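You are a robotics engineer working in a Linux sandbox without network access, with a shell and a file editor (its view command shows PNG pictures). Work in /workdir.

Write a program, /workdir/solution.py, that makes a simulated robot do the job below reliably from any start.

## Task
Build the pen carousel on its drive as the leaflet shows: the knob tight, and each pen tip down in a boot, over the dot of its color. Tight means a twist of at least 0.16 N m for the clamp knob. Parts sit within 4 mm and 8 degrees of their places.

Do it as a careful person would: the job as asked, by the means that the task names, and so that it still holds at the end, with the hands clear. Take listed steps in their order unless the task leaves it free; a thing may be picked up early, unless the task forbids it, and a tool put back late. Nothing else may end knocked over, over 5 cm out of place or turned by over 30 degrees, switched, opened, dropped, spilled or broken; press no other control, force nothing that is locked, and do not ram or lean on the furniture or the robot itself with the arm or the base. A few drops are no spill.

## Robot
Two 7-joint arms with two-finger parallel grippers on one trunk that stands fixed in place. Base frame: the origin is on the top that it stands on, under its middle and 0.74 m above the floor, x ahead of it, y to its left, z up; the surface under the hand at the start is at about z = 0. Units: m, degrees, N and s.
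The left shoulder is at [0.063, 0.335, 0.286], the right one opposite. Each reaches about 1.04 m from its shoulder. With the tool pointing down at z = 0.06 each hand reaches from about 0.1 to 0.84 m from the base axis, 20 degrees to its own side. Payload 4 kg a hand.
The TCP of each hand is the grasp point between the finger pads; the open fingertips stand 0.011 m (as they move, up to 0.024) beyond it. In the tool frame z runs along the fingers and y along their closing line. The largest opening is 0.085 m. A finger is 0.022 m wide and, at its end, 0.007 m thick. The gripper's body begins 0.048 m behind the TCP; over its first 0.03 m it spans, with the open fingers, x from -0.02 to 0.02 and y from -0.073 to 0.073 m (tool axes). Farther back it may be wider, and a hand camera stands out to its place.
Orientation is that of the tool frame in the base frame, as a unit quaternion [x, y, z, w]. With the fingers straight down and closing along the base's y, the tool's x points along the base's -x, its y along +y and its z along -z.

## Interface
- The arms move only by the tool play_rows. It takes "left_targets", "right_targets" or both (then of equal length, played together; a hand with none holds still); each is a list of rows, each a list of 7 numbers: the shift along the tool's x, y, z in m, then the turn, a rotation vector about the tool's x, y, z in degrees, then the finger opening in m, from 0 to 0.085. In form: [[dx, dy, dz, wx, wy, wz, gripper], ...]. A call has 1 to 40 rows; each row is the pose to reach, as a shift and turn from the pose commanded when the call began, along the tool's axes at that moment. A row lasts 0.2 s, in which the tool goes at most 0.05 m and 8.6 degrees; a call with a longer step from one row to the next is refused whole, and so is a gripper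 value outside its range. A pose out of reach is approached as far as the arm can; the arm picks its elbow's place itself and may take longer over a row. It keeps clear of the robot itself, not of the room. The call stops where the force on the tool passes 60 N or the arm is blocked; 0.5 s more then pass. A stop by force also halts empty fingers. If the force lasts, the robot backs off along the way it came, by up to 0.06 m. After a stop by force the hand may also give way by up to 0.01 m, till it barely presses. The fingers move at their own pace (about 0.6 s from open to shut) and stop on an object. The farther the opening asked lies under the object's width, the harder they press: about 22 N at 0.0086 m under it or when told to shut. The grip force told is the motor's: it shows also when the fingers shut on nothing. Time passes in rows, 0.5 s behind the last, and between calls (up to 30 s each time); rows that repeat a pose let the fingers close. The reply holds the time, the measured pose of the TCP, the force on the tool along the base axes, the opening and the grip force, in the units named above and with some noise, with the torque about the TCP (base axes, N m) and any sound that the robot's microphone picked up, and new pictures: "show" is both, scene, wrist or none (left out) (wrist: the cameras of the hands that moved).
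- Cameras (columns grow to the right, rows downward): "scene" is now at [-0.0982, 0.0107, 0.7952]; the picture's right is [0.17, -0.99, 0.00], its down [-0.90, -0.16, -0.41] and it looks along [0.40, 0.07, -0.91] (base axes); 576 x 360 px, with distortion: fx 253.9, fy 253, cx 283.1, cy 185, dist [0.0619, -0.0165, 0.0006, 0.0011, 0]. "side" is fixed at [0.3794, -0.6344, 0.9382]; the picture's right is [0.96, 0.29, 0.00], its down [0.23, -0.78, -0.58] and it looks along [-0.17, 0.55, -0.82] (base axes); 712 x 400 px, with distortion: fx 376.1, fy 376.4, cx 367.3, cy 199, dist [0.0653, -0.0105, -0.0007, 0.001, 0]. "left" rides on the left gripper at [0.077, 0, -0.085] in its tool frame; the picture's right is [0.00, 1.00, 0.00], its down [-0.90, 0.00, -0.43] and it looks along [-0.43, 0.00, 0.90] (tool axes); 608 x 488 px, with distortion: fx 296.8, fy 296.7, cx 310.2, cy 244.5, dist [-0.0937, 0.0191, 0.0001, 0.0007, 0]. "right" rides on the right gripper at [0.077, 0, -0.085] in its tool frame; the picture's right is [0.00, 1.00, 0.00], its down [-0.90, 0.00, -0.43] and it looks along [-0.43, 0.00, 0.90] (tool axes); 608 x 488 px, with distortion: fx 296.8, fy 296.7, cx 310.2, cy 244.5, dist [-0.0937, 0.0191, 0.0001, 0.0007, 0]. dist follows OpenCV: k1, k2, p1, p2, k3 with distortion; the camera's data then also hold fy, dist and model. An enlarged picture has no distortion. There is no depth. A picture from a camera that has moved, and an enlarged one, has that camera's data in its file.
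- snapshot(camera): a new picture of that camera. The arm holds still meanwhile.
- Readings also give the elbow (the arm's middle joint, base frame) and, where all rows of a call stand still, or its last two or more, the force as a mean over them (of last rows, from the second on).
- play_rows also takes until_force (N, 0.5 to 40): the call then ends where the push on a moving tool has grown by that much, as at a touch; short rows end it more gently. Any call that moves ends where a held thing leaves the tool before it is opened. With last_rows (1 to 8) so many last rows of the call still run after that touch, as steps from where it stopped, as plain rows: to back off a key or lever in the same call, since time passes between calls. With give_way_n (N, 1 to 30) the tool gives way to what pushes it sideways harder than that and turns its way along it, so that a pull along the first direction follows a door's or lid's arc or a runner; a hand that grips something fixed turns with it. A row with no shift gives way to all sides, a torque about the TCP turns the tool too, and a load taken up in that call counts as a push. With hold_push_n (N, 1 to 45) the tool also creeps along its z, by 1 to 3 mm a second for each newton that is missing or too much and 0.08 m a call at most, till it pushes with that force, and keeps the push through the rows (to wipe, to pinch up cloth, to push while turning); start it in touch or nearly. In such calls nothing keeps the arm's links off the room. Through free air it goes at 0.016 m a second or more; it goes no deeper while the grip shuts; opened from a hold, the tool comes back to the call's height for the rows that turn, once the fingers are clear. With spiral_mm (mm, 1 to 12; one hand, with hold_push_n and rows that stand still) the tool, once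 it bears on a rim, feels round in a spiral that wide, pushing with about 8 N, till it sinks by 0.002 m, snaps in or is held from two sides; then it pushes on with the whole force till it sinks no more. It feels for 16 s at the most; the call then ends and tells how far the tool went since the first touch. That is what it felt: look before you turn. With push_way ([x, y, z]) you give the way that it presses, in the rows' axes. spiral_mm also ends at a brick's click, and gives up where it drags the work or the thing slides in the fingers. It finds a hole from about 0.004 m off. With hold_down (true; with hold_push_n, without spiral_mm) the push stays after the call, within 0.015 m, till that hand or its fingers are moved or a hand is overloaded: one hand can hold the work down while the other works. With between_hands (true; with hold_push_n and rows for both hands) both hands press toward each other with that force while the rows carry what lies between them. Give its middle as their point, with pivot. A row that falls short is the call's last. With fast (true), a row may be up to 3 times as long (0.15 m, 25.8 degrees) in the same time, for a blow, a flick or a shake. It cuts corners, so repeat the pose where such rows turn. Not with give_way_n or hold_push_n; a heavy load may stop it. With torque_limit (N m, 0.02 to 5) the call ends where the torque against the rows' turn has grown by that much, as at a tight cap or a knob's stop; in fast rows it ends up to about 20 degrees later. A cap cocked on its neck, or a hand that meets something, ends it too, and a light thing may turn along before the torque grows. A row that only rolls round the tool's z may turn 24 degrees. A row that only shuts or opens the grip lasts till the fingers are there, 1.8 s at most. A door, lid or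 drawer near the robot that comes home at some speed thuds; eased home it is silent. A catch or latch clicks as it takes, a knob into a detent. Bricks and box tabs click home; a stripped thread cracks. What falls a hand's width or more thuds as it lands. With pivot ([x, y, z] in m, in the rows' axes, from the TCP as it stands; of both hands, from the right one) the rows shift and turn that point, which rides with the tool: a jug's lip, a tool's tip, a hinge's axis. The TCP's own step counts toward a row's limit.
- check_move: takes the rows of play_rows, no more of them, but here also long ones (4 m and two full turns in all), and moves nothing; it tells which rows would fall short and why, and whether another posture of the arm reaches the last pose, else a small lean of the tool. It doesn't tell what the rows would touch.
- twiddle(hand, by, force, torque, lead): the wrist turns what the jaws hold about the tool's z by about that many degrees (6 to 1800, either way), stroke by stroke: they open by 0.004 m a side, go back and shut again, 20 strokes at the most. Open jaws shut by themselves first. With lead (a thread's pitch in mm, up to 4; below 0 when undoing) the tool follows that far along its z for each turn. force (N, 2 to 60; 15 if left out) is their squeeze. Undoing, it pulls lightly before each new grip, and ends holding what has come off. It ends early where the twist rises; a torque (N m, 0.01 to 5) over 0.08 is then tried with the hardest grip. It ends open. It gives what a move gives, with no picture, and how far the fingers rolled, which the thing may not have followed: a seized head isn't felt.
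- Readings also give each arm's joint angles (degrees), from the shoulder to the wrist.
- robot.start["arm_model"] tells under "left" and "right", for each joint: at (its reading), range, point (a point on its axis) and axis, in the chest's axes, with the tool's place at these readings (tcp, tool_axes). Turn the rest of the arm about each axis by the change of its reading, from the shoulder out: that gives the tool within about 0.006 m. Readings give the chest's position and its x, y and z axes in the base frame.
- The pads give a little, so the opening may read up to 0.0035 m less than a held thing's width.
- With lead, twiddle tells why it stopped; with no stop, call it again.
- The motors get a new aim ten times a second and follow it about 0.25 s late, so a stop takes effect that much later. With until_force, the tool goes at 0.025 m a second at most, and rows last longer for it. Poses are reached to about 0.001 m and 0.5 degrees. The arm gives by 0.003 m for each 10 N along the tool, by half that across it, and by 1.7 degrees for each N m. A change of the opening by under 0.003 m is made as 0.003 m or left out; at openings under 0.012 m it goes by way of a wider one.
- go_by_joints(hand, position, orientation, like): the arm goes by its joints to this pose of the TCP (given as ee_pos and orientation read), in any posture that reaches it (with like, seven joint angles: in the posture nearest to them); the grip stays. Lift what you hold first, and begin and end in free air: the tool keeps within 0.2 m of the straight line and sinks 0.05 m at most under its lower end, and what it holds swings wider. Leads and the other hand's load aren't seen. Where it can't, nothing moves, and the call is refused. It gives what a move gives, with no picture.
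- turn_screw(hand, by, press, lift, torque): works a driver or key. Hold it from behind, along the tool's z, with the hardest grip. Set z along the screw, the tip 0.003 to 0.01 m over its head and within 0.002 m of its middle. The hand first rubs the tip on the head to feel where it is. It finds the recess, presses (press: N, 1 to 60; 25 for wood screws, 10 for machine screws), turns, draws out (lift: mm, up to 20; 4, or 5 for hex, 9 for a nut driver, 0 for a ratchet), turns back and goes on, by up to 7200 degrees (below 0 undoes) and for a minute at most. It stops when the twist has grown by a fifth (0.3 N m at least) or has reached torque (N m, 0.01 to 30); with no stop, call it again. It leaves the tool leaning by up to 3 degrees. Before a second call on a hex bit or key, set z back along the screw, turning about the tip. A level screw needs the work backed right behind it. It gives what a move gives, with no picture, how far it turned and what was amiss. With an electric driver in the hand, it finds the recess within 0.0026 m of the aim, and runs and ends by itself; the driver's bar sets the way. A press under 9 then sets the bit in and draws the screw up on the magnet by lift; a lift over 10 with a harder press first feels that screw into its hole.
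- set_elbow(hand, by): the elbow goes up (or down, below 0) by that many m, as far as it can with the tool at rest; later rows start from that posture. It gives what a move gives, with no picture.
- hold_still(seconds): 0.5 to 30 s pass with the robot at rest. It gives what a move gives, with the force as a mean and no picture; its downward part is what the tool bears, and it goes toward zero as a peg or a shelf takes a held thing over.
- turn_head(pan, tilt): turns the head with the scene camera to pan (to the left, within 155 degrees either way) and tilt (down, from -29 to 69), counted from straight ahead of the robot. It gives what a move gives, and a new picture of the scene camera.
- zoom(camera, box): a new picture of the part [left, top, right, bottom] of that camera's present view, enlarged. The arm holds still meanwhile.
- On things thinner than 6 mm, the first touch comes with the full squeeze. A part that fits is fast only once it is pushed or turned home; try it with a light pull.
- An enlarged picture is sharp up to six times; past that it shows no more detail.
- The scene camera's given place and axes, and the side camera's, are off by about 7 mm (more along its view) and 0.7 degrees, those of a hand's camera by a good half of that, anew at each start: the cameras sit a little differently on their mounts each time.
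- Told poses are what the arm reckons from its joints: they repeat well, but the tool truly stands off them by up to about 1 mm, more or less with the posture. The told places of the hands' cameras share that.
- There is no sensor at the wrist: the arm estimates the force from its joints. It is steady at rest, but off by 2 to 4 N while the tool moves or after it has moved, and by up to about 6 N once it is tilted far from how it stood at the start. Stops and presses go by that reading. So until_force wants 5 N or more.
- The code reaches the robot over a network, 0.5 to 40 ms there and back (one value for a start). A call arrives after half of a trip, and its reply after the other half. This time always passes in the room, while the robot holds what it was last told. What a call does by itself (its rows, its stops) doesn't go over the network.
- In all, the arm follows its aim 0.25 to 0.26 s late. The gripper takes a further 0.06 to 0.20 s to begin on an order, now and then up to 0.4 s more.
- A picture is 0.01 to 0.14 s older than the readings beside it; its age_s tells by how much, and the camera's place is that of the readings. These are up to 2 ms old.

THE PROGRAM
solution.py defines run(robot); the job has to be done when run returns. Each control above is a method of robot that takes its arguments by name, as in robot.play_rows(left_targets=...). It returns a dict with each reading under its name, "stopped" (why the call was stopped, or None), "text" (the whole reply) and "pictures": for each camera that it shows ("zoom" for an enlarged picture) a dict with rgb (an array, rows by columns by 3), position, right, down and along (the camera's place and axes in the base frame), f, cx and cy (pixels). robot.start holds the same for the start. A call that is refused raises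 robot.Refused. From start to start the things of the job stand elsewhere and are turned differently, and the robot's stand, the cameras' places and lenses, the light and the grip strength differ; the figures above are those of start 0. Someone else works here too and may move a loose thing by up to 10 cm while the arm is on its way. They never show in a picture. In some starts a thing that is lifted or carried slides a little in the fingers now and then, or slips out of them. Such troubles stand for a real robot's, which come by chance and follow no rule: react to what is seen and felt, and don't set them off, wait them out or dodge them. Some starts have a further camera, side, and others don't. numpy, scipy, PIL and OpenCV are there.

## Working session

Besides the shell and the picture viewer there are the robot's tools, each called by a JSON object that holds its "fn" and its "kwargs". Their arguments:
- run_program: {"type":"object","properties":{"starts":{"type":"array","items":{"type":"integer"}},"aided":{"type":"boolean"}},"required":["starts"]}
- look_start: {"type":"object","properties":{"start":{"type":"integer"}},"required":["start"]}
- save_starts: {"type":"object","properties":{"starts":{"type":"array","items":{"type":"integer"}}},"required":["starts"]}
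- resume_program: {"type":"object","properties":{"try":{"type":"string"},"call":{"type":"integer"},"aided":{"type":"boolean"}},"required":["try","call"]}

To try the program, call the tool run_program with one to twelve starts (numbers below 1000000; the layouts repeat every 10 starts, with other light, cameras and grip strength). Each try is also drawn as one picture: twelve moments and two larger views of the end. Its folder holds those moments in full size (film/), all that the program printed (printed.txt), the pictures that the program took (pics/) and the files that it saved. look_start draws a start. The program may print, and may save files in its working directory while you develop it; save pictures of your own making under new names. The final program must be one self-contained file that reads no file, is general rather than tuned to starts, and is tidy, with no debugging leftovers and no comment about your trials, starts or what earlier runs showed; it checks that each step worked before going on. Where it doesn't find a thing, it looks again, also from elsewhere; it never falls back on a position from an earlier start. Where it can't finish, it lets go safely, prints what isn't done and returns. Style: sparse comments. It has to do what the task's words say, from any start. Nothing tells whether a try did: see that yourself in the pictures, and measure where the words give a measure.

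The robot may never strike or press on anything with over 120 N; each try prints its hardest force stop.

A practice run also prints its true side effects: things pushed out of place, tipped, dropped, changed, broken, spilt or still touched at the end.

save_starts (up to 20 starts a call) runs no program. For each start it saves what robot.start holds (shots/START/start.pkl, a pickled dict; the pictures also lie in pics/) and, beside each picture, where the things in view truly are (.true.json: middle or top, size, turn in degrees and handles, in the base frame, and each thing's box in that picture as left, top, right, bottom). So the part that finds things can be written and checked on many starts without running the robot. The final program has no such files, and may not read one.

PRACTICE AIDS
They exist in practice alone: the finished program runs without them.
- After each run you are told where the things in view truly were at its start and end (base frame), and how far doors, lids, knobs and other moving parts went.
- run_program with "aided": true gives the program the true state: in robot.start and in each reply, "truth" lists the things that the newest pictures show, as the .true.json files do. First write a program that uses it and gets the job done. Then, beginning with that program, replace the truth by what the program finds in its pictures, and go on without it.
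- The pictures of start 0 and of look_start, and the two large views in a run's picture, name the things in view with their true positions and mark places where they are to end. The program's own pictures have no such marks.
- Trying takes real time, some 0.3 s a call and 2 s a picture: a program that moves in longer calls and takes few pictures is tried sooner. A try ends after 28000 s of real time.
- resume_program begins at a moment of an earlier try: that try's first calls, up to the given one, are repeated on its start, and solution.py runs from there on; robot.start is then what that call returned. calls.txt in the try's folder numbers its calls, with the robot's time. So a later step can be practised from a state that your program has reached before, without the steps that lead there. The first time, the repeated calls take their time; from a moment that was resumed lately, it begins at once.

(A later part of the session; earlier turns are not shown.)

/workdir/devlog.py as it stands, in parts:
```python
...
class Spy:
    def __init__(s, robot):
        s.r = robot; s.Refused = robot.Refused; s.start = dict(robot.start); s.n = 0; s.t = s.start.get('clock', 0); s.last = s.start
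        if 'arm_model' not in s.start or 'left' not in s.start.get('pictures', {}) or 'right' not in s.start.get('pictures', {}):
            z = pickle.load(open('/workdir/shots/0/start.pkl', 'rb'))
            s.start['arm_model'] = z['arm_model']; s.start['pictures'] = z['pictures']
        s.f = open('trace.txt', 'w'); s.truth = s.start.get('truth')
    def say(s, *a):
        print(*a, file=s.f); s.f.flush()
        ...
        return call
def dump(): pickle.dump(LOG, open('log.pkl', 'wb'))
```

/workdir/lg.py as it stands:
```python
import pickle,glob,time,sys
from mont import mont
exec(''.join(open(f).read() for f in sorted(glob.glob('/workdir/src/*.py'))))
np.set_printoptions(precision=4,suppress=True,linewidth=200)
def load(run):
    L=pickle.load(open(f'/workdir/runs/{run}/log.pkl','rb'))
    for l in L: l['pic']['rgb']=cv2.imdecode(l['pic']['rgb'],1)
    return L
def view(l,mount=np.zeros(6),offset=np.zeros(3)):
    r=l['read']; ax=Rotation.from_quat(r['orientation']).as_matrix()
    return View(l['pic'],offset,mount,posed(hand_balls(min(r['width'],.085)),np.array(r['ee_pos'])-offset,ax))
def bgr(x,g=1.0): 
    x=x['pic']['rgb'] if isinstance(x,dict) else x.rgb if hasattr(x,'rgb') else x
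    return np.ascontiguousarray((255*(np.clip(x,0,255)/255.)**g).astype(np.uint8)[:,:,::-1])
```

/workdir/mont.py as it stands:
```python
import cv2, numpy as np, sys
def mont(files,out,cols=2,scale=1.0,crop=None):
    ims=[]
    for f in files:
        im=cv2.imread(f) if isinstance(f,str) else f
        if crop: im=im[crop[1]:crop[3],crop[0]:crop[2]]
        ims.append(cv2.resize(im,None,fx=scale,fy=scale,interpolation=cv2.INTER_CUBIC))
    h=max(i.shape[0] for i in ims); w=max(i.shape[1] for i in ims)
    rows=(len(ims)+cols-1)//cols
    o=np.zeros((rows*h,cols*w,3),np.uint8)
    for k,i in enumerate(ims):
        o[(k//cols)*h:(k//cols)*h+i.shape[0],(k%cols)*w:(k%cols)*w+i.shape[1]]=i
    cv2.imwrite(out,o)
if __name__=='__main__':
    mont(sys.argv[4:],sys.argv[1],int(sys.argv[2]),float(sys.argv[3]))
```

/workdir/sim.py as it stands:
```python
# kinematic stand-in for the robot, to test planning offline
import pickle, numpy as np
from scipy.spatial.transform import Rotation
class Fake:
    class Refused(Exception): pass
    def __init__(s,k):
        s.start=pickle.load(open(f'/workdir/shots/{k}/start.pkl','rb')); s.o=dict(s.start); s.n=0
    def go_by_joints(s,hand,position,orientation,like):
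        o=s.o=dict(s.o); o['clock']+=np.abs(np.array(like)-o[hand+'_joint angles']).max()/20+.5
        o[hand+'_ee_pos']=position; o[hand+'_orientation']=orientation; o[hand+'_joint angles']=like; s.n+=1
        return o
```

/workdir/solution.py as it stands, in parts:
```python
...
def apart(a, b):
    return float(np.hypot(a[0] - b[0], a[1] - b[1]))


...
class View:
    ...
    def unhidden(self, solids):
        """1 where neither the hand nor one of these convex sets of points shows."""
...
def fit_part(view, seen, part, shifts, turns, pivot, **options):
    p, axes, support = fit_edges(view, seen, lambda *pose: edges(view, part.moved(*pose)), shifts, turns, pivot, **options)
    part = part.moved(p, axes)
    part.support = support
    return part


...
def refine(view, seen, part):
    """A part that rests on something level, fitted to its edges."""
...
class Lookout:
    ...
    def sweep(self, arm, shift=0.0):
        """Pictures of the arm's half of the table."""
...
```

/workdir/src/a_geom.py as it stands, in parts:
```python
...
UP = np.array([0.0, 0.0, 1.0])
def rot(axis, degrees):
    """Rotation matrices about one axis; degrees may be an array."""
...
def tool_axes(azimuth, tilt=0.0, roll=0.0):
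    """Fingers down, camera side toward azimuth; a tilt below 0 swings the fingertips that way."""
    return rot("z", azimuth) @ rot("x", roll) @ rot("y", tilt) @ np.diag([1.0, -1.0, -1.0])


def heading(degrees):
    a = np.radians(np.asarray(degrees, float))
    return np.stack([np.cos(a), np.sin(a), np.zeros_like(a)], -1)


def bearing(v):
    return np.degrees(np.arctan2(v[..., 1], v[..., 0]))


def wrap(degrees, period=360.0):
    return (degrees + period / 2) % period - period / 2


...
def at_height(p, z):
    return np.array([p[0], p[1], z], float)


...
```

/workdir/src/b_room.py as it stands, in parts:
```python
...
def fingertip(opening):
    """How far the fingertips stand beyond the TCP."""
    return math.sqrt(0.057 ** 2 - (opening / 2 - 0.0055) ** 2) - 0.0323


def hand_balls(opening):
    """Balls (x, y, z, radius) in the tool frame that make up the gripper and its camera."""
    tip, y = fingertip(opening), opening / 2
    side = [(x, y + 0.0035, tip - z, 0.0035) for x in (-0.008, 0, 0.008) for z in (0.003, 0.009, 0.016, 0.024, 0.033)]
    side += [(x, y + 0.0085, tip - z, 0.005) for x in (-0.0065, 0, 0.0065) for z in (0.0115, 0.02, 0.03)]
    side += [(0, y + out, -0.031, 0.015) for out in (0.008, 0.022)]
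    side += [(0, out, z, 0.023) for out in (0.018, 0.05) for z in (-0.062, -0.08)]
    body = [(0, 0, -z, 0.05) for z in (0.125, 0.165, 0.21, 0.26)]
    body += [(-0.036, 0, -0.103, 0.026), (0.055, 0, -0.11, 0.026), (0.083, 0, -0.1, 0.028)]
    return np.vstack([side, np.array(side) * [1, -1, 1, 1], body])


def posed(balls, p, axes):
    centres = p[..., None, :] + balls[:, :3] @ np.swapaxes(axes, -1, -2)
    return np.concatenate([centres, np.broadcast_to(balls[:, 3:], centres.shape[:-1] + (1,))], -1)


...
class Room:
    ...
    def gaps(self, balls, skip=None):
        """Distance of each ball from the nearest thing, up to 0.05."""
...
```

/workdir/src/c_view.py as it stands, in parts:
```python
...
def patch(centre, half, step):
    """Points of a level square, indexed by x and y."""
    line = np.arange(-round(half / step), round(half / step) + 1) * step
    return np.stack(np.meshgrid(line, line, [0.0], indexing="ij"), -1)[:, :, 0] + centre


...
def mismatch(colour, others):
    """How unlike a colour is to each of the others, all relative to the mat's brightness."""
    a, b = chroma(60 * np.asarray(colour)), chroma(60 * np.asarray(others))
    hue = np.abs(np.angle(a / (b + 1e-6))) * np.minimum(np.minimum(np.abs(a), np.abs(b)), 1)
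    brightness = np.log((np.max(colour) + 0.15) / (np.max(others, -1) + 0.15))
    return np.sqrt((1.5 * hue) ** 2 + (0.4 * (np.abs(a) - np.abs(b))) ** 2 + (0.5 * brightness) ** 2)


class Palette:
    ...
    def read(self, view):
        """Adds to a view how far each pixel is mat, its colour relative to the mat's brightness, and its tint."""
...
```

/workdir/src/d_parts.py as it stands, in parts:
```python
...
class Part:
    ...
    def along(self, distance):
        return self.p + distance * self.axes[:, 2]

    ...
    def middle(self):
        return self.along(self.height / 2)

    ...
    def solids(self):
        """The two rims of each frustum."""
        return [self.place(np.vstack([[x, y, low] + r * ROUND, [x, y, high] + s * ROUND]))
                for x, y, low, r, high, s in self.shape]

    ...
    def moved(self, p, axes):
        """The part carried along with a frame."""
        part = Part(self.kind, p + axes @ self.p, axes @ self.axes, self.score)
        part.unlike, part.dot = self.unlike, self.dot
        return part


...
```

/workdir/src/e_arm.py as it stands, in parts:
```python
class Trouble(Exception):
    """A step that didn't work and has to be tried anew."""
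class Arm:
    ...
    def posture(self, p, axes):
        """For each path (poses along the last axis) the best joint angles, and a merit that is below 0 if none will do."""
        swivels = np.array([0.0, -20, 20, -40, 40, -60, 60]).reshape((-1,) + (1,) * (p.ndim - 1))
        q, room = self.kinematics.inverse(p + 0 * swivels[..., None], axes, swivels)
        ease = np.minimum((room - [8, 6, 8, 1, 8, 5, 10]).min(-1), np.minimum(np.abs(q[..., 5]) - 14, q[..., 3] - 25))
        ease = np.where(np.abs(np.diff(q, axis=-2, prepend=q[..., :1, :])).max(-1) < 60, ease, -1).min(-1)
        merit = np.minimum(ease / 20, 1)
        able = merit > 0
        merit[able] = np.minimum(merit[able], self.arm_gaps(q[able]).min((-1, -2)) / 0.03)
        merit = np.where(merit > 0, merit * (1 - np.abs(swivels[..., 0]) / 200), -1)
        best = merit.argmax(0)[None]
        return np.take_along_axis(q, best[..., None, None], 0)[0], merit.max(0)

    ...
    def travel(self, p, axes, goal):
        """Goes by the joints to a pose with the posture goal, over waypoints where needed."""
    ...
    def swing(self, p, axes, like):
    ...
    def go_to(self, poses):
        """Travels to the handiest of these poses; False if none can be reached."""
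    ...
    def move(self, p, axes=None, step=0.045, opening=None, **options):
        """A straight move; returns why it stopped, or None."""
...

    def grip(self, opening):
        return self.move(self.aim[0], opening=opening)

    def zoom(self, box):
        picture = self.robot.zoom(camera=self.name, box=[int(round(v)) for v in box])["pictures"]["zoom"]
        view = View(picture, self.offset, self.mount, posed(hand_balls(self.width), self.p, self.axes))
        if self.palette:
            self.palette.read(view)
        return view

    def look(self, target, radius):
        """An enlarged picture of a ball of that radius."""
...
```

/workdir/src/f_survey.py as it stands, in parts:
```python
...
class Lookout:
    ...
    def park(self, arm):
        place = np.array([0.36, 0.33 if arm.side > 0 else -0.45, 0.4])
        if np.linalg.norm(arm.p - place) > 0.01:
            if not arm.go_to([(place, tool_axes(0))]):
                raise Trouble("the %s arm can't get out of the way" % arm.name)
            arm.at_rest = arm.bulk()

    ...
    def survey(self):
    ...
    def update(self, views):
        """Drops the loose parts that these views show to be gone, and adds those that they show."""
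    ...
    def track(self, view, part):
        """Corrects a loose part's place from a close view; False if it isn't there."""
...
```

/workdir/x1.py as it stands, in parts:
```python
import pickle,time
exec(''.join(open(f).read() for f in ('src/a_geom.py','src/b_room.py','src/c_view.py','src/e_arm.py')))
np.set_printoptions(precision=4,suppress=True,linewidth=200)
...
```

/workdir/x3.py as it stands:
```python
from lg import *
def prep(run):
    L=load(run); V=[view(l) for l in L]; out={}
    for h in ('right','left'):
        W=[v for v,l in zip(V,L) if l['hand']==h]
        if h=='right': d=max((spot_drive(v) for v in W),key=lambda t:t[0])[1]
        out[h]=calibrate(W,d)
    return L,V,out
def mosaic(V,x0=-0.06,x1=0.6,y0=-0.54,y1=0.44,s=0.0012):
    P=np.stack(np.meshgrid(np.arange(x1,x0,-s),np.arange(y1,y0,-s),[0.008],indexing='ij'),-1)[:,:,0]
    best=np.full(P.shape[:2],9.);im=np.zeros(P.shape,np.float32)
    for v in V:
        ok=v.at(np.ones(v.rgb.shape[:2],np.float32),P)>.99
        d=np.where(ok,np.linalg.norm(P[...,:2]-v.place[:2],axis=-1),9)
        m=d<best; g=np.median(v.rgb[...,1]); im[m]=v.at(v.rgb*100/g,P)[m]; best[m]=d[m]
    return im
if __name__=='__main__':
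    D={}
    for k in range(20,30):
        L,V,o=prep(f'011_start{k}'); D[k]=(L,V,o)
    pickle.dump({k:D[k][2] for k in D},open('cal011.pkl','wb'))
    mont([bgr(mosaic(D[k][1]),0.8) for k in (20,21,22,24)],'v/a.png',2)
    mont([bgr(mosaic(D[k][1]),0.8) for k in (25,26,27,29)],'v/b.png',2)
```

```bash
cd /workdir && cat > src/g_plan.py <<'EOF'


Seat = namedtuple("Seat", "kind dot")
Plan = namedtuple("Plan", "cost arm part p axes q width opening")
# A part's width where it is held, the fingertips' and the seat's height under it, and its free fall into the seat.
Fit = namedtuple("Fit", "width hold seat fall")
FITS = {"wheel": Fit(0.028, 0.011, 0.029, 0.0), "boot": Fit(0.016, 0.0095, 0.0335, 0.003),
        "sleeve": Fit(0.025, 0.006, 0.053, 0.001), "guide": Fit(0.028, 0.009, 0.07, 0.0),
        "knob": Fit(0.0292, 0.013, 0.09, 0.0085), "pen": Fit(0.012, 0.044, 0.0405, 0.003)}
# Lean toward the cap, the fingertips' distance from the nib, width and drawback for a lying pen.
PEN_HOLDS = [(57, 0.0415, 0.012, 0), (45, 0.0445, 0.012, 0.1), (35, 0.048, 0.012, 0.4), (20, 0.0495, 0.012, 0.3),
             (0, 0.05, 0.012, 0.3), (0, 0.022, 0.012, 0.2), (-20, 0.0225, 0.012, 0.2), (-40, 0.0255, 0.012, 0.2),
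             (-57, 0.029, 0.012, 0.3), (0, 0.036, 0.017, 0), (25, 0.036, 0.017, 0.1), (-25, 0.036, 0.017, 0.1)]
BACK_OFF, CARRY, HOVER = 0.085, 0.07, 0.125


def tip_height(tilt):
    """The middle of the fingertips over the mat, with their lower corner just clear of it."""
    return 0.0015 + 0.011 * math.sin(math.radians(abs(tilt)))


def holds(part):
    """Ways to take a resting part: the middle of the fingertips, tool axes, width and drawback."""
    fit, way = FITS[part.kind], bearing(part.axes[:, 2])
    if abs(part.axes[2, 2]) > 0.9:
        for tilt in (0, -15, 15, -30, 30) if part.upright else (-45, 45):
            tip = part.along(fit.hold) if part.upright else part.middle
            tip = at_height(tip, max(tip[2], part.middle[2] - part.height / 2 + tip_height(tilt)))
            for azimuth in bearing(part.axes[:, 0]) + np.arange(0, 360, 15):
                yield tip, tool_axes(azimuth, tilt), fit.width, abs(tilt) / 25
        return
    radius = part.shape[:, 3].max()
    options = PEN_HOLDS if part.kind == "pen" else [(lean, fit.hold + 0.002, fit.width, abs(lean - 45) / 50)
                                                    for lean in (45, 35, 55, 0)]
    ground = part.along(part.height * 0.655)[2] - radius
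    for lean, distance, width, drawback in options:
        tip = at_height(part.along(distance), ground + max(tip_height(lean), radius - 0.007))
        yield tip, tool_axes(way + 180, -lean), width, drawback
        yield tip, tool_axes(way, lean), width, drawback + 0.2
    for azimuth in way + np.array([-90, 90]) if part.kind == "pen" else []:
        for aside, tilt in ((0, 0), (-0.006, 0), (0.006, 0)):
            tip = at_height(part.middle, ground + tip_height(tilt)) + aside * heading(azimuth)
            yield tip, tool_axes(azimuth, tilt), part.height, 1.0


class Planner(Lookout):
    """Chooses arms, grips and postures."""

    def seated(self, seat, spin=0.0, rise=0.0):
        centre = self.drive[:3] if seat.dot is None else self.drive[:3] + 0.042 * heading(self.drive[3] + 45 * seat.dot)
        return Part(seat.kind, at_height(centre, FITS[seat.kind].seat + rise), rot("z", self.flats + spin))

    def rate(self, arm, p, axes, opening, rise, skip=None):
        """The cost of working at each of these poses, and the postures backed off from it, at it and risen."""
        back = p - BACK_OFF * axes[:, 2::-3, :].swapaxes(1, 2)[..., 0] * 0 - BACK_OFF * axes[..., 2]
        path = np.stack([back, p, p + rise * UP, (back + p + 0.035 * UP) / 2], 1)
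        balls = posed(hand_balls(opening), path[:, [0, 1, 3]], axes[:, None])
        gap = self.room.gaps(balls, skip).min((1, 2))
        lowest = (balls[:, 1, :, 2] - balls[:, 1, :, 3] * np.where(balls[:, 1, :, 3] > 0.01, 1.2, 0.7)).min(1)
        cost, q = np.full(len(p), np.inf), np.zeros((len(p), 3, 7))
        free = np.flatnonzero((gap > 0.001) & (lowest > 0))
        if len(free):
            q[free], merit = arm.posture(path[free, :3], axes[free, None])
            cramped = 2.5 * np.maximum(1 - gap[free] / 0.008, 0) ** 2 + 0.3 * np.maximum(1 - gap[free] / 0.02, 0)
            cost[free] = np.where(merit > 0, cramped + 1.5 * (1 - merit) ** 2, np.inf)
        return cost, q

    def grips(self, part, arms):
        """Plans to take a part, the cheapest first."""
        options, plans = list(holds(part)), []
        for width in {option[2] for option in options}:
            tips, axes, _, drawback = map(np.array, zip(*(option for option in options if option[2] == width)))
            p = tips - fingertip(width) * axes[..., 2]
            for arm in arms:
                for room, risk in ((0.012, 0), (0.007, 0.25), (0.004, 0.7)):
                    cost, q = self.rate(arm, p, axes, width + room, CARRY, part)
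                    cost += drawback + risk + np.abs(q[:, 0] - arm.q).max(1) / 200 + 0.2 * (arm.p[2] > 0.39)
                    plans += [Plan(cost[i], arm, part, p[i], axes[i], q[i], width, width + room)
                              for i in np.flatnonzero(np.isfinite(cost))]
        return sorted(plans, key=lambda plan: plan.cost)

    def placing(self, arm, load, seat, width, q_now, skip=None):
        """The cheapest plan to seat a part that lies like load in the tool frame, or None."""
        spins = np.arange(0, 360, 90 if len(load.shape) > 8 else 15)
        targets = [self.seated(seat, spin, FITS[seat.kind].fall) for spin in spins]
        axes = np.array([target.axes @ load.axes.T for target in targets])
        if axes[0, 2, 2] > -0.5 or abs(axes[0, 2, 1]) > 0.3:
            return None
        p = targets[0].p - axes @ load.p
        cost, q = self.rate(arm, p, axes, width + 0.005, HOVER - targets[0].p[2], skip)
        cost += np.abs(q[:, 2] - q_now).max(1) / 200
        i = cost.argmin()
        return Plan(cost[i], arm, targets[i], p[i], axes[i], q[i], width, width + 0.005) if np.isfinite(cost[i]) else None

    def plan_grip(self, part, seat, arms, detour=2.5):
        """The best grip, counting the way into the seat or else a detour by the mat; None if there is none."""
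        best = None
        for plan in self.grips(part, arms):
            if best and plan.cost > best.cost - 0.2:
                break
            load = part.moved(-plan.axes.T @ plan.p, plan.axes.T)
            onward = seat and self.placing(plan.arm, load, seat, plan.width, plan.q[2], part)
            cost = plan.cost + (onward.cost if onward else detour * bool(seat))
            if not best or cost < best.cost:
                best = plan._replace(cost=cost)
        return best

    def laying(self, arm, load, seat, width):
        """A plan to put the load on a free spot of the mat, so that it can be taken well from there."""
        tilts = np.arange(-58, 59)
        rise = (tool_axes(0, tilts) @ load.axes[:, 2])[:, 2]
        stands = load.kind != "pen" and rise.max() > 0.99
        tilt = tilts[rise.argmax() if stands else (np.abs(rise) + np.abs(tilts) / 1000).argmin()]
        frames = tool_axes(np.arange(0, 360, 30), tilt)
        tips = np.array([[x, y, fingertip(width)] for x in (-0.011, 0.011) for y in (-width / 2, width / 2)])
        height = 0.0015 - (np.vstack(load.solids() + [tips]) @ frames[0, 2]).min()
        spots = patch(np.array([0.33, 0, 0.02]), 0.48, 0.03).reshape(-1, 3)
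        spots = spots[np.abs(spots[:, 0] - 0.33) < 0.2]
        room = self.room.gaps(np.column_stack([spots, np.zeros(len(spots)) + 0.05])) + 0.05
        effort = np.linalg.norm(spots - arm.p, axis=1) / 2 + np.abs(np.linalg.norm(spots - arm.shoulder, axis=1) - 0.48) - 6 * room
        plans = []
        for spot in spots[np.argsort(effort)[:6]]:
            p = (spot - frames @ load.middle) * [1, 1, 0] + height * UP
            cost, q = self.rate(arm, p, frames, width + 0.008, CARRY)
            cost += np.abs(q[:, 2] - arm.q).max(1) / 200
            plans += [Plan(cost[i], arm, load.moved(p[i], frames[i]), p[i], frames[i], q[i], width, width + 0.008)
                      for i in np.flatnonzero(np.isfinite(cost))]
        best = None
        for plan in sorted(plans, key=lambda plan: plan.cost)[:40 if seat and not stands else 1]:
            again = seat and not stands and self.plan_grip(plan.part, seat, self.arms)
            cost = plan.cost + (again.cost if again else 5)
            best = plan._replace(cost=cost) if not best or cost < best.cost else best
            if cost < 3:
                break
        return best
EOF
python - <<'EOF'
def sub(f,a,b):
    s=open(f).read(); assert s.count(a)==1,(f,a,s.count(a)); open(f,'w').write(s.replace(a,b))
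sub('/workdir/src/g_plan.py','back = p - BACK_OFF * axes[:, 2::-3, :].swapaxes(1, 2)[..., 0] * 0 - BACK_OFF * axes[..., 2]','back = p - BACK_OFF * axes[..., 2]')
EOF
cat > x9.py <<'EOF'
# offline planner check over saved rooms
from lg import *
from sim import Fake
def setup(k,cls):
    job=cls(Fake(k)); 
    for arm in job.arms: job.park(arm)
    d=pickle.load(open(f'v/room{k}.pkl','rb')); r=job.room
    r.fixtures,r.wall,r.to_unknown,r.unknown_top=d['fixtures'],d['wall'],d['to_unknown'],.3; job.drive,job.flats=d['drive'],d['flats']
    r.parts=[]
    for kind,p,axes,dot in d['parts']:
        x=Part(kind,p,axes); x.dot=dot; r.parts.append(x)
    return job
def tilt(a): return np.degrees(np.arctan2(a[2,0],-a[2,2]))
SEATS=[Seat('wheel',None)]+[Seat('boot',k) for k in range(8)]+[Seat(n,None) for n in('sleeve','guide','knob')]+[Seat('pen',k) for k in(1,0,7,6,3,2,5,4)]
if __name__=='__main__':
  for k in map(int,sys.argv[1:]):
    job=setup(k,Planner); print('layout',k)
    for seat in SEATS:
        t=time.time()
        part=next(p for p in job.room.parts if p.kind==seat.kind and not p.fitted and (p.kind!='pen' or p.dot==seat.dot))
        plan=job.plan_grip(part,seat,job.arms); s='NONE'
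        if plan:
            load=part.moved(-plan.axes.T@plan.p,plan.axes.T); on=job.placing(plan.arm,load,seat,plan.width,plan.q[2],part)
            s='%s c%.1f t%.0f w%.0f o%.0f'%(plan.arm.name[0],plan.cost,tilt(plan.axes),plan.width*1e3,plan.opening*1e3)
            if on: s+=' -> c%.1f az%.0f t%.0f'%(on.cost,wrap(bearing(on.axes[:,0])-45*(seat.dot or 0)),tilt(on.axes))
            else:
                job.room.parts.remove(part); plan.arm.p,plan.arm.q,keep=plan.p+CARRY*UP,plan.q[2],(plan.arm.p,plan.arm.q)
                lay=job.laying(plan.arm,load,seat,plan.width); plan.arm.p,plan.arm.q=keep; job.room.parts.append(part)
                s+=' RELAY '+('c%.1f %s'%(lay.cost,lay.part.middle.round(2)) if lay else 'NONE')
        if seat.kind!='boot' or not plan or plan.cost>2 or seat.dot==0: print('  ',seat.kind,seat.dot,part.middle[:2].round(2),s,'%.1fs'%(time.time()-t))
        job.room.parts.remove(part); x=job.seated(seat); x.fitted=True; x.dot=seat.dot; job.room.parts.append(x)
EOF
python x9.py 0 1
```

```text
layout 0
   wheel None [0.4  0.28] l c1.9 t-15 w28 o40 -> c0.9 az-30 t-15 1.0s
   boot 0 [ 0.5  -0.04] r c1.9 t-15 w16 o28 -> c0.7 az180 t-15 0.6s
   boot 2 [0.26 0.28] r c2.2 t15 w16 o28 -> c0.9 az-120 t15 1.1s
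   boot 7 [0.09 0.15] r c2.3 t15 w16 o28 -> c1.1 az180 t15 2.0s
   sleeve None [ 0.41 -0.16] l c1.5 t0 w25 o37 -> c1.0 az-105 t0 2.3s
   guide None [ 0.5  -0.29] r c0.9 t0 w28 o40 -> c0.4 az45 t0 0.3s
   knob None [ 0.44 -0.04] l c0.6 t0 w29 o41 -> c0.2 az-45 t0 0.4s
   pen 1 [ 0.12 -0.18] l c3.6 t0 w12 o24 RELAY c2.3 [0.45 0.24 0.01] 0.8s
   pen 0 [0.14 0.03] r c3.4 t25 w17 o29 RELAY c1.9 [ 0.42 -0.15  0.01] 0.5s
   pen 7 [0.22 0.07] l c4.2 t-40 w12 o19 RELAY c2.4 [0.45 0.21 0.01] 0.5s
   pen 6 [ 0.29 -0.09] NONE 0.1s
   pen 3 [ 0.17 -0.05] l c3.2 t0 w17 o29 RELAY c2.5 [0.45 0.21 0.01] 1.5s
   pen 2 [ 0.36 -0.29] r c3.0 t-25 w17 o29 RELAY c1.9 [ 0.45 -0.33  0.01] 0.5s
   pen 5 [ 0.1  -0.15] r c2.3 t57 w12 o24 -> c1.0 az-90 t-33 0.4s
   pen 4 [ 0.31 -0.11] l c4.2 t0 w55 o67 RELAY c3.0 [ 0.15 -0.09  0.01] 0.6s
layout 1
   wheel None [0.41 0.24] l c2.0 t-30 w28 o40 -> c0.4 az-90 t-30 0.8s
   boot 0 [0.38 0.05] l c1.1 t0 w16 o28 -> c0.7 az15 t0 1.2s
   boot 6 [0.11 0.21] r c2.0 t15 w16 o28 -> c0.8 az-135 t15 0.8s
   boot 7 [0.11 0.07] l c2.3 t-15 w16 o28 -> c1.1 az0 t-15 2.4s
   sleeve None [0.41 0.01] l c1.3 t0 w25 o37 -> c0.9 az-90 t0 1.1s
   guide None [ 0.24 -0.4 ] l c1.8 t15 w28 o40 -> c0.6 az-135 t15 0.3s
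   knob None [ 0.09 -0.02] l c1.4 t-15 w29 o41 -> c0.3 az0 t-15 0.3s
   pen 1 [ 0.08 -0.14] l c2.4 t35 w12 o24 -> c1.0 az15 t-57 0.2s
   pen 0 [ 0.29 -0.19] r c3.3 t-20 w12 o24 RELAY c3.0 [ 0.42 -0.39  0.01] 0.3s
   pen 7 [ 0.4  -0.04] l c3.3 t0 w12 o24 RELAY c2.3 [0.39 0.18 0.01] 0.6s
   pen 6 [ 0.01 -0.22] l c4.6 t0 w12 o24 RELAY c2.5 [0.45 0.33 0.01] 2.3s
   pen 3 [ 0.37 -0.1 ] l c2.8 t35 w12 o24 -> c1.0 az-75 t-53 0.3s
   pen 2 [ 0.4  -0.26] l c2.3 t45 w12 o24 -> c1.1 az-30 t-57 0.3s
   pen 5 [ 0.32 -0.24] l c3.0 t0 w17 o29 RELAY c2.6 [ 0.39 -0.21  0.01] 0.5s
   pen 4 [ 0.15 -0.09] l c3.2 t0 w17 o29 RELAY c3.1 [0.39 0.21 0.01] 8.7s
```

```bash
cd /workdir && python - <<'EOF'
def sub(f,a,b):
    s=open(f).read(); assert s.count(a)==1,(f,a,s.count(a)); open(f,'w').write(s.replace(a,b))
sub('src/e_arm.py','''        ease = np.minimum((room - [8, 6, 8, 1, 8, 5, 10]).min(-1), np.minimum(np.abs(q[..., 5]) - 14, q[..., 3] - 25))
        ease = np.where(np.abs(np.diff(q, axis=-2, prepend=q[..., :1, :])).max(-1) < 60, ease, -1).min(-1)
        merit = np.minimum(ease / 20, 1)
''','''        ease = ((room - [8, 6, 8, 1, 8, 5, 10]) / [20, 15, 20, 6, 20, 10, 25]).min(-1)
        ease = np.minimum(ease, np.minimum(np.abs(q[..., 5]) - 4, q[..., 3] - 25) / 12)
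        merit = np.where(np.abs(np.diff(q, axis=-2, prepend=q[..., :1, :])).max(-1) < 40, np.minimum(ease, 1), -1).min(-1)
''')
sub('src/g_plan.py','detour=2.5','detour=3.0')
EOF
cat > src/h_job.py <<'EOF'


# The pens of the leaflet's last two steps, as their dots' colours relative to the mat.
PEN_STEPS = [{"orange": (2.9, 0.93, 0.14), "purple": (0.8, 0.21, 1.66), "blue": (0.11, 0.5, 2.0), "green": (0.17, 1.16, 0.4)},
             {"yellow": (3.3, 2.6, 0.48), "brown": (0.74, 0.3, 0.14), "red": (2.1, 0.24, 0.22), "black": (0.17, 0.2, 0.24)}]


class Builder(Planner):
    def __init__(self, robot):
        super().__init__(robot)
        self.setbacks = 0
        self.busy = self.arms[0]

    def steps(self):
        names = [name for step in PEN_STEPS for name in step]
        colours = [colour for step in PEN_STEPS for colour in step.values()]
        dots = linear_sum_assignment([mismatch(colour, self.arms[0].palette.dots) for colour in colours])[1]
        pens = [Seat("pen", int(dot)) for dot in dots]
        self.names = {seat: name + " pen" for seat, name in zip(pens, names)}
        return ([[Seat("wheel", None)], [Seat("boot", k) for k in range(8)]]
                + [[Seat(kind, None)] for kind in ("sleeve", "guide", "knob")] + [pens[:4], pens[4:]])

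    def use(self, arm):
        self.park(arm.other)
        self.busy = arm

    def matching(self, seat):
        return [part for part in self.room.parts
                if not part.fitted and part.kind == seat.kind and (part.kind != "pen" or part.dot == seat.dot)]

    def choose(self, seats):
        """A plan to take the handiest part for one of these seats, or a part that is in its way."""
        pairs = [(part, seat) for seat in (seats[:1] if seats[0].kind == "boot" else seats) for part in self.matching(seat)]
        if not pairs:
            self.search()
            raise Trouble("the %s isn't in sight" % self.names.get(seats[0], seats[0].kind))
        pairs.sort(key=lambda pair: -pair[0].p[1] * self.busy.side)
        plans = []
        for part, seat in pairs:
            plan = self.plan_grip(part, seat, self.arms)
            plans += [(plan, seat)] if plan else []
            if plan and plan.cost < 2.5:
                break
        if plans:
            return min(plans, key=lambda pair: pair[0].cost)
        stuck = pairs[0][0]
        others = [part for part in self.room.parts if not part.fitted and 0 < apart(part.middle, stuck.middle) < 0.09]
        for part in sorted(others, key=lambda part: apart(part.middle, stuck.middle)):
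            plan = self.plan_grip(part, None, self.arms)
            if plan:
                return plan, None
        raise Trouble("the fingers have no room at the " + stuck.kind)

    def search(self):
        shift = (0.0, 0.04, -0.04)[self.setbacks % 3]
        for arm in (self.busy, self.busy.other):
            self.busy = arm
            self.update(self.sweep(arm, shift))

    def approach(self, plan, seat):
        """Goes near the part and looks at it; gives the plan for the part as it lies now."""
        for _ in range(4):
            arm, part = plan.arm, plan.part
            self.use(arm)
            arm.travel(plan.p - BACK_OFF * plan.axes[:, 2], plan.axes, plan.q[0])
            view = arm.look(part.middle, 0.07 if len(part.shape) > 8 else 0.05)
            if not self.track(view, part):
                self.room.parts.remove(part)
                raise Trouble("the %s isn't where it was" % part.kind)
            for other in self.room.parts:
                if other is not part and not other.fitted and apart(other.middle, part.middle) < 0.04:
                    self.track(view, other)
            plan = self.plan_grip(part, seat, [arm]) or self.plan_grip(part, seat, [arm.other])
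            if not plan:
                break
            if plan.arm is arm and np.abs(plan.q[0] - arm.q).max() < 12:
                return plan
        raise Trouble("there is no good grip on the " + plan.part.kind)

    def take(self, plan):
        arm, part = plan.arm, plan.part
        print("take", part.kind, part.dot, arm.name, "cost %.1f" % plan.cost, part.middle, plan.width, plan.opening, round(math.degrees(math.asin(plan.axes[2, 0]))))  # DEV
        arm.move(plan.p + 0.035 * UP, plan.axes, opening=plan.opening)
        if arm.stopped or arm.lower(plan.p) > 0.002:
            raise Trouble("the fingers met something at the " + part.kind)
        arm.grip(plan.width - (0.0035 if part.kind == "boot" else 0.008))
        if arm.squeeze < 2 or not -0.0045 < arm.width - plan.width < 0.006:
            raise Trouble("the fingers didn't get the " + part.kind)
        self.room.parts.remove(part)
        arm.load = part.moved(-arm.axes.T @ arm.p, arm.axes.T)
        if abs(arm.load.axes[1, 2]) < 0.5:
            arm.load.p[1] -= arm.load.along(FITS[part.kind].hold)[1]
        arm.move(plan.p + 0.02 * UP, step=0.01)
        arm.check_load()
        arm.move(plan.p + CARRY * UP, step=0.025)
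        arm.check_load()

    def look_at_load(self, arm):
        """Corrects how the load sits in the fingers."""
        part = arm.load.moved(arm.p, arm.axes)
        large = len(part.shape) > 8
        view = arm.look(part.middle, 0.06 if large else 0.035)
        seen = view.unhidden([])
        found = fit_part(view, seen, part, arm.axes.T[[0, 2]], [arm.axes[:, 1]] + [part.axes[:, 2]] * large, part.middle)
        load = found.moved(-arm.axes.T @ arm.p, arm.axes.T)
        print("   load", (load.middle - arm.load.middle) * 1000, Rotation.from_matrix(load.axes @ arm.load.axes.T).as_rotvec(degrees=True), round(found.support, 2))  # DEV
        if found.support > 0.4:
            arm.load = load

    def deliver(self, arm, seat, width):
        """Puts the load into its seat; False if it can't go in as it is held."""
        plan = self.placing(arm, arm.load, seat, width, arm.q)
        for attempt in range(5):
            if not plan:
                return False
            above = plan.p + (HOVER - plan.part.p[2]) * UP
            if attempt == 0 or np.abs(plan.q[2] - arm.q).max() > 12:
                arm.travel(above, plan.axes, plan.q[2])
            self.look_at_load(arm)
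            plan = self.placing(arm, arm.load, seat, width, arm.q)
            if not plan or np.abs(plan.q[2] - arm.q).max() > 12:
                continue
            above = plan.p + (HOVER - plan.part.p[2]) * UP
            arm.move(above, plan.axes)
            short = arm.lower(plan.p)
            print("   seat", seat, "short %.1f" % (short * 1000), "cost %.1f" % plan.cost)  # DEV
            if short < (0.003 if seat.kind == "knob" else 0.002):
                self.release(plan)
                plan.part.p[2] = FITS[seat.kind].seat + (seat.kind == "knob") * 0.008
                plan.part.fitted, plan.part.dot = True, seat.dot
                self.inspect(arm, plan.part)
                return True
            arm.move(above, step=0.02)
            arm.check_load()
        return False

    def release(self, plan):
        arm = plan.arm
        arm.grip(plan.opening)
        arm.load = None
        self.room.parts.append(plan.part)
        arm.move(arm.aim[0] + 0.035 * UP, step=0.015)
        arm.move(plan.p - BACK_OFF * plan.axes[:, 2])

    def inspect(self, arm, part):
        view = arm.look(part.middle, 0.07 if len(part.shape) > 8 else 0.035)
        found = refine(view, view.unhidden([]), part)
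        print("   inspect", (found.middle - part.middle) * 1000, round(found.support, 2))  # DEV

    def set_down(self, arm, seat, width):
        plan = self.laying(arm, arm.load, seat, width)
        if not plan:
            raise Trouble("there is no free spot for the " + arm.load.kind)
        print("lay", plan.part.middle, "cost %.1f" % plan.cost)  # DEV
        arm.travel(plan.p + CARRY * UP, plan.axes, plan.q[2])
        arm.lower(plan.p)
        self.release(plan)
        self.room.parts.remove(plan.part)
        self.update([arm.look(plan.part.middle, 0.09)])

    def tighten(self):
        """Screws the knob down, with the arm whose elbow has room to swing."""
        arm, knob = self.arms[1], next(part for part in self.room.parts if part.kind == "knob")
        self.use(arm)
        p = knob.along(0.011 + fingertip(0.03))
        arm.grip(0.042)
        way = bearing(p - arm.shoulder)
        if not arm.go_to([(p + 0.04 * UP, tool_axes(way + spin)) for spin in (30, 60)]):
            raise Trouble("the knob is out of reach")
        if arm.lower(p) > 0.002:
            raise Trouble("the fingers met something at the knob")
        for _ in range(6):
            reply = arm.read(self.robot.twiddle(hand=arm.name, by=900, force=15, torque=0.3, lead=1))
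            arm.aim = arm.p, arm.axes
            if arm.stopped:
                break
        arm.move(arm.p + 0.05 * UP, opening=0.042)
        knob.p[2] = FITS["knob"].seat
        self.inspect(arm, knob)

    def recover(self):
        """Frees the hand after a setback and looks round it."""
        arm = self.busy
        place = arm.p + 0.02 * arm.axes[:, 2]
        if arm.load is not None and arm.squeeze > 2:
            arm.move(at_height(arm.p, max(arm.p[2], 0.17)))
            self.set_down(arm, None, arm.width)
            return
        arm.load = None
        arm.grip(arm.width + 0.006)
        arm.move(at_height(arm.p, max(arm.p[2], 0.15)))
        way = bearing(place - arm.shoulder)
        if arm.go_to([(at_height(place, 0.26), tool_axes(way + spin)) for spin in range(-135, 136, 45)]):
            self.update([arm.zoom([124, 0, 484, 290])])

    def fill(self, seats):
        while seats:
            try:
                plan, seat = self.choose(seats)
                plan = self.approach(plan, seat)
                self.take(plan)
                if seat and self.deliver(plan.arm, seat, plan.width):
                    seats.remove(seat)
                else:
                    self.set_down(plan.arm, seat, plan.width)
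            except Trouble as trouble:
                print("TROUBLE", trouble)  # DEV
                self.setbacks += 1
                if self.setbacks > 8:
                    raise
                self.recover()

    def build(self):
        for arm in self.arms:
            self.park(arm)
        self.survey()
        for seats in self.steps():
            kind = seats[0].kind
            self.fill(seats)
            if kind == "knob":
                self.tighten()
        self.park(self.busy)
EOF
python - <<'EOF'
def sub(f,a,b):
    s=open(f).read(); assert s.count(a)==1,(f,a,s.count(a)); open(f,'w').write(s.replace(a,b))
sub('/workdir/src/e_arm.py','''    def grip(self, opening):''','''    def lower(self, p):
        """Feels its way down to p; gives how far above it the tool ended."""
        self.move(p, step=0.005, until_force=10)
        return self.p[2] - p[2]

    def check_load(self):
        if self.stopped or self.squeeze < 2:
            raise Trouble(self.stopped or "the %s slipped out" % self.load.kind)

    def grip(self, opening):''')
sub('/workdir/devlog.py',"def dump():","""_print = print
def print(*a):
    _print(*a)
    if SPY: SPY[0].say('##', *a)
SPY = []
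def dump():""")
sub('/workdir/devlog.py',"s.f = open('trace.txt', 'w');","SPY.append(s); s.f = open('trace.txt', 'w');")
EOF
cat > t3.py <<'EOF'
def run(robot):
    robot = Spy(robot); job = Builder(robot)
    try: job.build()
    finally: dump()
EOF
cat > mk.sh <<'EOF'
#!/bin/sh
cat src/*.py devlog.py ${1:-t3.py} > solution.py && python -m py_compile solution.py
EOF
chmod +x mk.sh; ./mk.sh; python x9.py 2 5 6 7 9 | grep -v "boot 0"
```

```text
layout 2
   wheel None [0.42 0.1 ] l c1.9 t-15 w28 o40 -> c0.9 az-150 t-15 1.3s
   boot 5 [0.12 0.23] r c3.0 t15 w16 o28 -> c1.7 az-105 t15 1.4s
   boot 7 [0.13 0.03] l c2.3 t-15 w16 o28 -> c1.2 az0 t-15 3.6s
   sleeve None [ 0.02 -0.2 ] l c1.6 t15 w25 o37 -> c0.5 az-105 t15 0.4s
   guide None [ 0.32 -0.26] l c1.0 t0 w28 o40 -> c0.4 az-45 t0 0.5s
   knob None [ 0.46 -0.34] r c0.8 t0 w29 o41 -> c0.4 az45 t0 0.4s
   pen 1 [ 0.15 -0.28] l c4.1 t20 w12 o24 RELAY c2.7 [0.42 0.15 0.01] 0.5s
   pen 0 [ 0.34 -0.45] r c1.6 t-45 w12 o24 -> c0.8 az120 t41 0.3s
   pen 7 [ 0.39 -0.36] r c3.5 t0 w17 o29 RELAY c2.6 [ 0.42 -0.36  0.01] 0.6s
   pen 6 [ 0.18 -0.1 ] NONE 0.1s
   pen 3 [ 0.09 -0.02] l c2.3 t35 w12 o24 -> c0.9 az-75 t-57 0.2s
   pen 2 [ 0.43 -0.22] l c3.7 t0 w17 o29 RELAY c2.4 [0.42 0.09 0.01] 0.5s
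   pen 5 [ 0.41 -0.08] l c3.5 t0 w17 o29 RELAY c2.2 [0.36 0.12 0.01] 0.7s
   pen 4 [ 0.37 -0.16] r c4.2 t-20 w12 o19 RELAY c2.2 [ 0.39 -0.24  0.01] 0.6s
layout 5
   wheel None [0.34 0.34] l c2.0 t-30 w28 o40 -> c0.4 az-105 t-30 1.0s
   boot 1 [ 0.52 -0.04] r c2.3 t-15 w16 o28 -> c1.0 az60 t-15 0.7s
   boot 7 [0.15 0.22] r c2.4 t15 w16 o28 -> c1.1 az-180 t15 2.2s
   sleeve None [ 0.2  -0.17] l c1.5 t0 w25 o37 -> c0.9 az-45 t0 1.2s
   guide None [ 0.41 -0.29] r c0.9 t0 w28 o40 -> c0.4 az60 t0 0.4s
   knob None [ 0.33 -0.17] r c0.7 t0 w29 o41 -> c0.2 az60 t0 0.4s
   pen 1 [ 0.22 -0.  ] r c5.7 t0 w55 o67 RELAY c2.1 [0.21 0.15 0.01] 0.4s
   pen 0 [ 0.43 -0.43] l c1.9 t57 w12 o24 -> c1.0 az-90 t-30 0.3s
   pen 7 [ 0.14 -0.23] l c3.8 t-25 w17 o29 RELAY c2.4 [ 0.15 -0.18  0.01] 1.8s
   pen 6 [ 0.12 -0.02] r c3.8 t-25 w17 o29 RELAY c1.7 [0.15 0.15 0.01] 1.1s
   pen 3 [ 0.24 -0.38] NONE 0.1s
   pen 2 [ 0.45 -0.14] r c3.6 t0 w17 o29 RELAY c2.6 [ 0.45 -0.27  0.01] 2.6s
   pen 5 [ 0.21 -0.32] l c5.2 t0 w55 o67 RELAY NONE 0.2s
   pen 4 [ 0.39 -0.18] l c3.6 t0 w17 o29 RELAY c2.8 [0.45 0.18 0.01] 2.9s
layout 6
   wheel None [0.07 0.16] l c2.1 t-30 w28 o40 -> c0.5 az30 t-30 0.8s
   boot 7 [ 0.2  -0.01] l c2.3 t-15 w16 o28 -> c1.2 az-0 t-15 4.7s
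   sleeve None [0.38 0.01] l c1.3 t0 w25 o37 -> c0.9 az-90 t0 2.0s
   guide None [ 0.41 -0.46] r c1.0 t0 w28 o40 -> c0.5 az105 t0 0.5s
   knob None [ 0.18 -0.31] l c1.4 t15 w29 o41 -> c0.2 az-60 t15 0.3s
   pen 1 [ 0.11 -0.23] r c1.7 t45 w12 o24 -> c0.7 az75 t-43 0.3s
   pen 0 [ 0.48 -0.27] r c1.6 t45 w12 o24 -> c0.7 az-75 t-43 0.2s
   pen 7 [0.2  0.04] r c3.6 t0 w17 o29 RELAY c1.7 [0.24 0.06 0.01] 0.6s
   pen 6 [ 0.22 -0.49] r c4.0 t-20 w12 o19 RELAY c2.4 [ 0.45 -0.42  0.01] 1.8s
   pen 3 [ 0.19 -0.13] l c1.8 t57 w12 o24 -> c0.6 az-45 t-25 0.2s
   pen 2 [ 0.41 -0.27] r c1.7 t45 w12 o24 -> c0.8 az-0 t-37 0.3s
   pen 5 [ 0.46 -0.09] r c3.8 t0 w17 o29 RELAY c2.5 [ 0.42 -0.33  0.01] 1.1s
   pen 4 [ 0.33 -0.25] r c4.2 t-20 w12 o24 RELAY c2.5 [ 0.42 -0.3   0.01] 3.0s
layout 7
   wheel None [0.4  0.09] l c1.9 t-15 w28 o40 -> c0.9 az-90 t-15 1.5s
   boot 1 [ 0.47 -0.06] r c2.3 t-15 w16 o28 -> c1.0 az60 t-15 0.7s
   boot 7 [0.13 0.04] l c2.3 t-15 w16 o28 -> c1.2 az0 t-15 3.5s
   sleeve None [ 0.34 -0.2 ] r c1.4 t0 w25 o37 -> c0.9 az75 t0 1.9s
   guide None [ 0.35 -0.3 ] r c1.0 t0 w28 o40 -> c0.5 az-165 t0 0.4s
   knob None [ 0.49 -0.38] r c0.8 t0 w29 o41 -> c0.4 az30 t0 0.4s
   pen 1 [ 0.15 -0.36] NONE 0.1s
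   pen 0 [ 0.18 -0.42] NONE 0.1s
   pen 7 [ 0.02 -0.1 ] l c4.0 t25 w17 o29 RELAY c2.2 [0.36 0.12 0.01] 0.5s
   pen 6 [ 0.12 -0.05] l c3.6 t0 w17 o29 RELAY c2.6 [0.39 0.09 0.01] 0.7s
   pen 3 [ 0.34 -0.47] r c3.5 t0 w17 o29 RELAY c2.4 [ 0.45 -0.45  0.01] 5.3s
   pen 2 [ 0.02 -0.24] l c3.0 t35 w12 o24 -> c1.2 az-30 t-60 0.4s
   pen 5 [ 0.13 -0.16] l c3.6 t0 w17 o29 RELAY c2.3 [0.39 0.09 0.01] 0.6s
   pen 4 [ 0.38 -0.07] r c3.7 t0 w17 o29 RELAY c2.5 [ 0.39 -0.24  0.01] 0.8s
layout 9
   wheel None [0.47 0.28] l c2.0 t-15 w28 o40 -> c1.0 az45 t-15 1.1s
   boot 7 [0.21 0.12] l c2.2 t-15 w16 o28 -> c1.2 az0 t-15 4.8s
   sleeve None [0.42 0.16] l c1.4 t0 w25 o37 -> c0.9 az-75 t0 2.0s
   guide None [ 0.45 -0.42] r c1.0 t0 w28 o40 -> c0.5 az45 t0 0.5s
   knob None [ 0.47 -0.22] r c0.7 t0 w29 o41 -> c0.3 az120 t0 0.4s
   pen 1 [ 0.16 -0.11] l c1.9 t57 w12 o24 -> c0.9 az45 t-34 0.3s
   pen 0 [ 0.14 -0.22] l c3.6 t-25 w17 o29 RELAY c2.6 [0.42 0.15 0.01] 2.8s
   pen 7 [ 0.48 -0.13] r c2.2 t57 w12 o24 -> c1.0 az-45 t-34 0.2s
   pen 6 [ 0.41 -0.07] l c6.6 t20 w12 o16 RELAY c2.4 [0.42 0.15 0.01] 0.4s
   pen 3 [0.15 0.12] l c1.9 t-45 w12 o24 -> c1.0 az105 t47 0.2s
   pen 2 [ 0.42 -0.01] r c3.8 t0 w17 o29 RELAY c2.8 [ 0.45 -0.27  0.01] 7.2s
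   pen 5 [ 0.37 -0.12] l c4.1 t0 w12 o24 RELAY c2.7 [0.42 0.15 0.01] 5.8s
   pen 4 [ 0.21 -0.37] r c3.7 t-25 w17 o29 RELAY c2.4 [ 0.42 -0.45  0.01] 0.9s
```

```bash
cd /workdir && python - <<'EOF'
def sub(f,a,b):
    s=open(f).read(); assert s.count(a)==1,(f,a,s.count(a)); open(f,'w').write(s.replace(a,b))
sub('src/b_room.py','side += [(0, out, z, 0.023) for out in (0.018, 0.05) for z in (-0.062, -0.08)]','side += [(0, out, -z, 0.023) for out, z in ((0.018, 0.07), (0.018, 0.085), (0.05, 0.062), (0.05, 0.08))]')
EOF
./mk.sh; python x9.py 9 | head -4
```

```text
layout 9
   wheel None [0.47 0.28] l c2.0 t-15 w28 o40 -> c1.0 az45 t-15 1.0s
   boot 0 [ 0.29 -0.12] l c1.4 t0 w16 o28 -> c0.6 az-45 t0 0.3s
   boot 7 [0.21 0.12] l c2.2 t-15 w16 o28 -> c1.2 az0 t-15 4.4s
```

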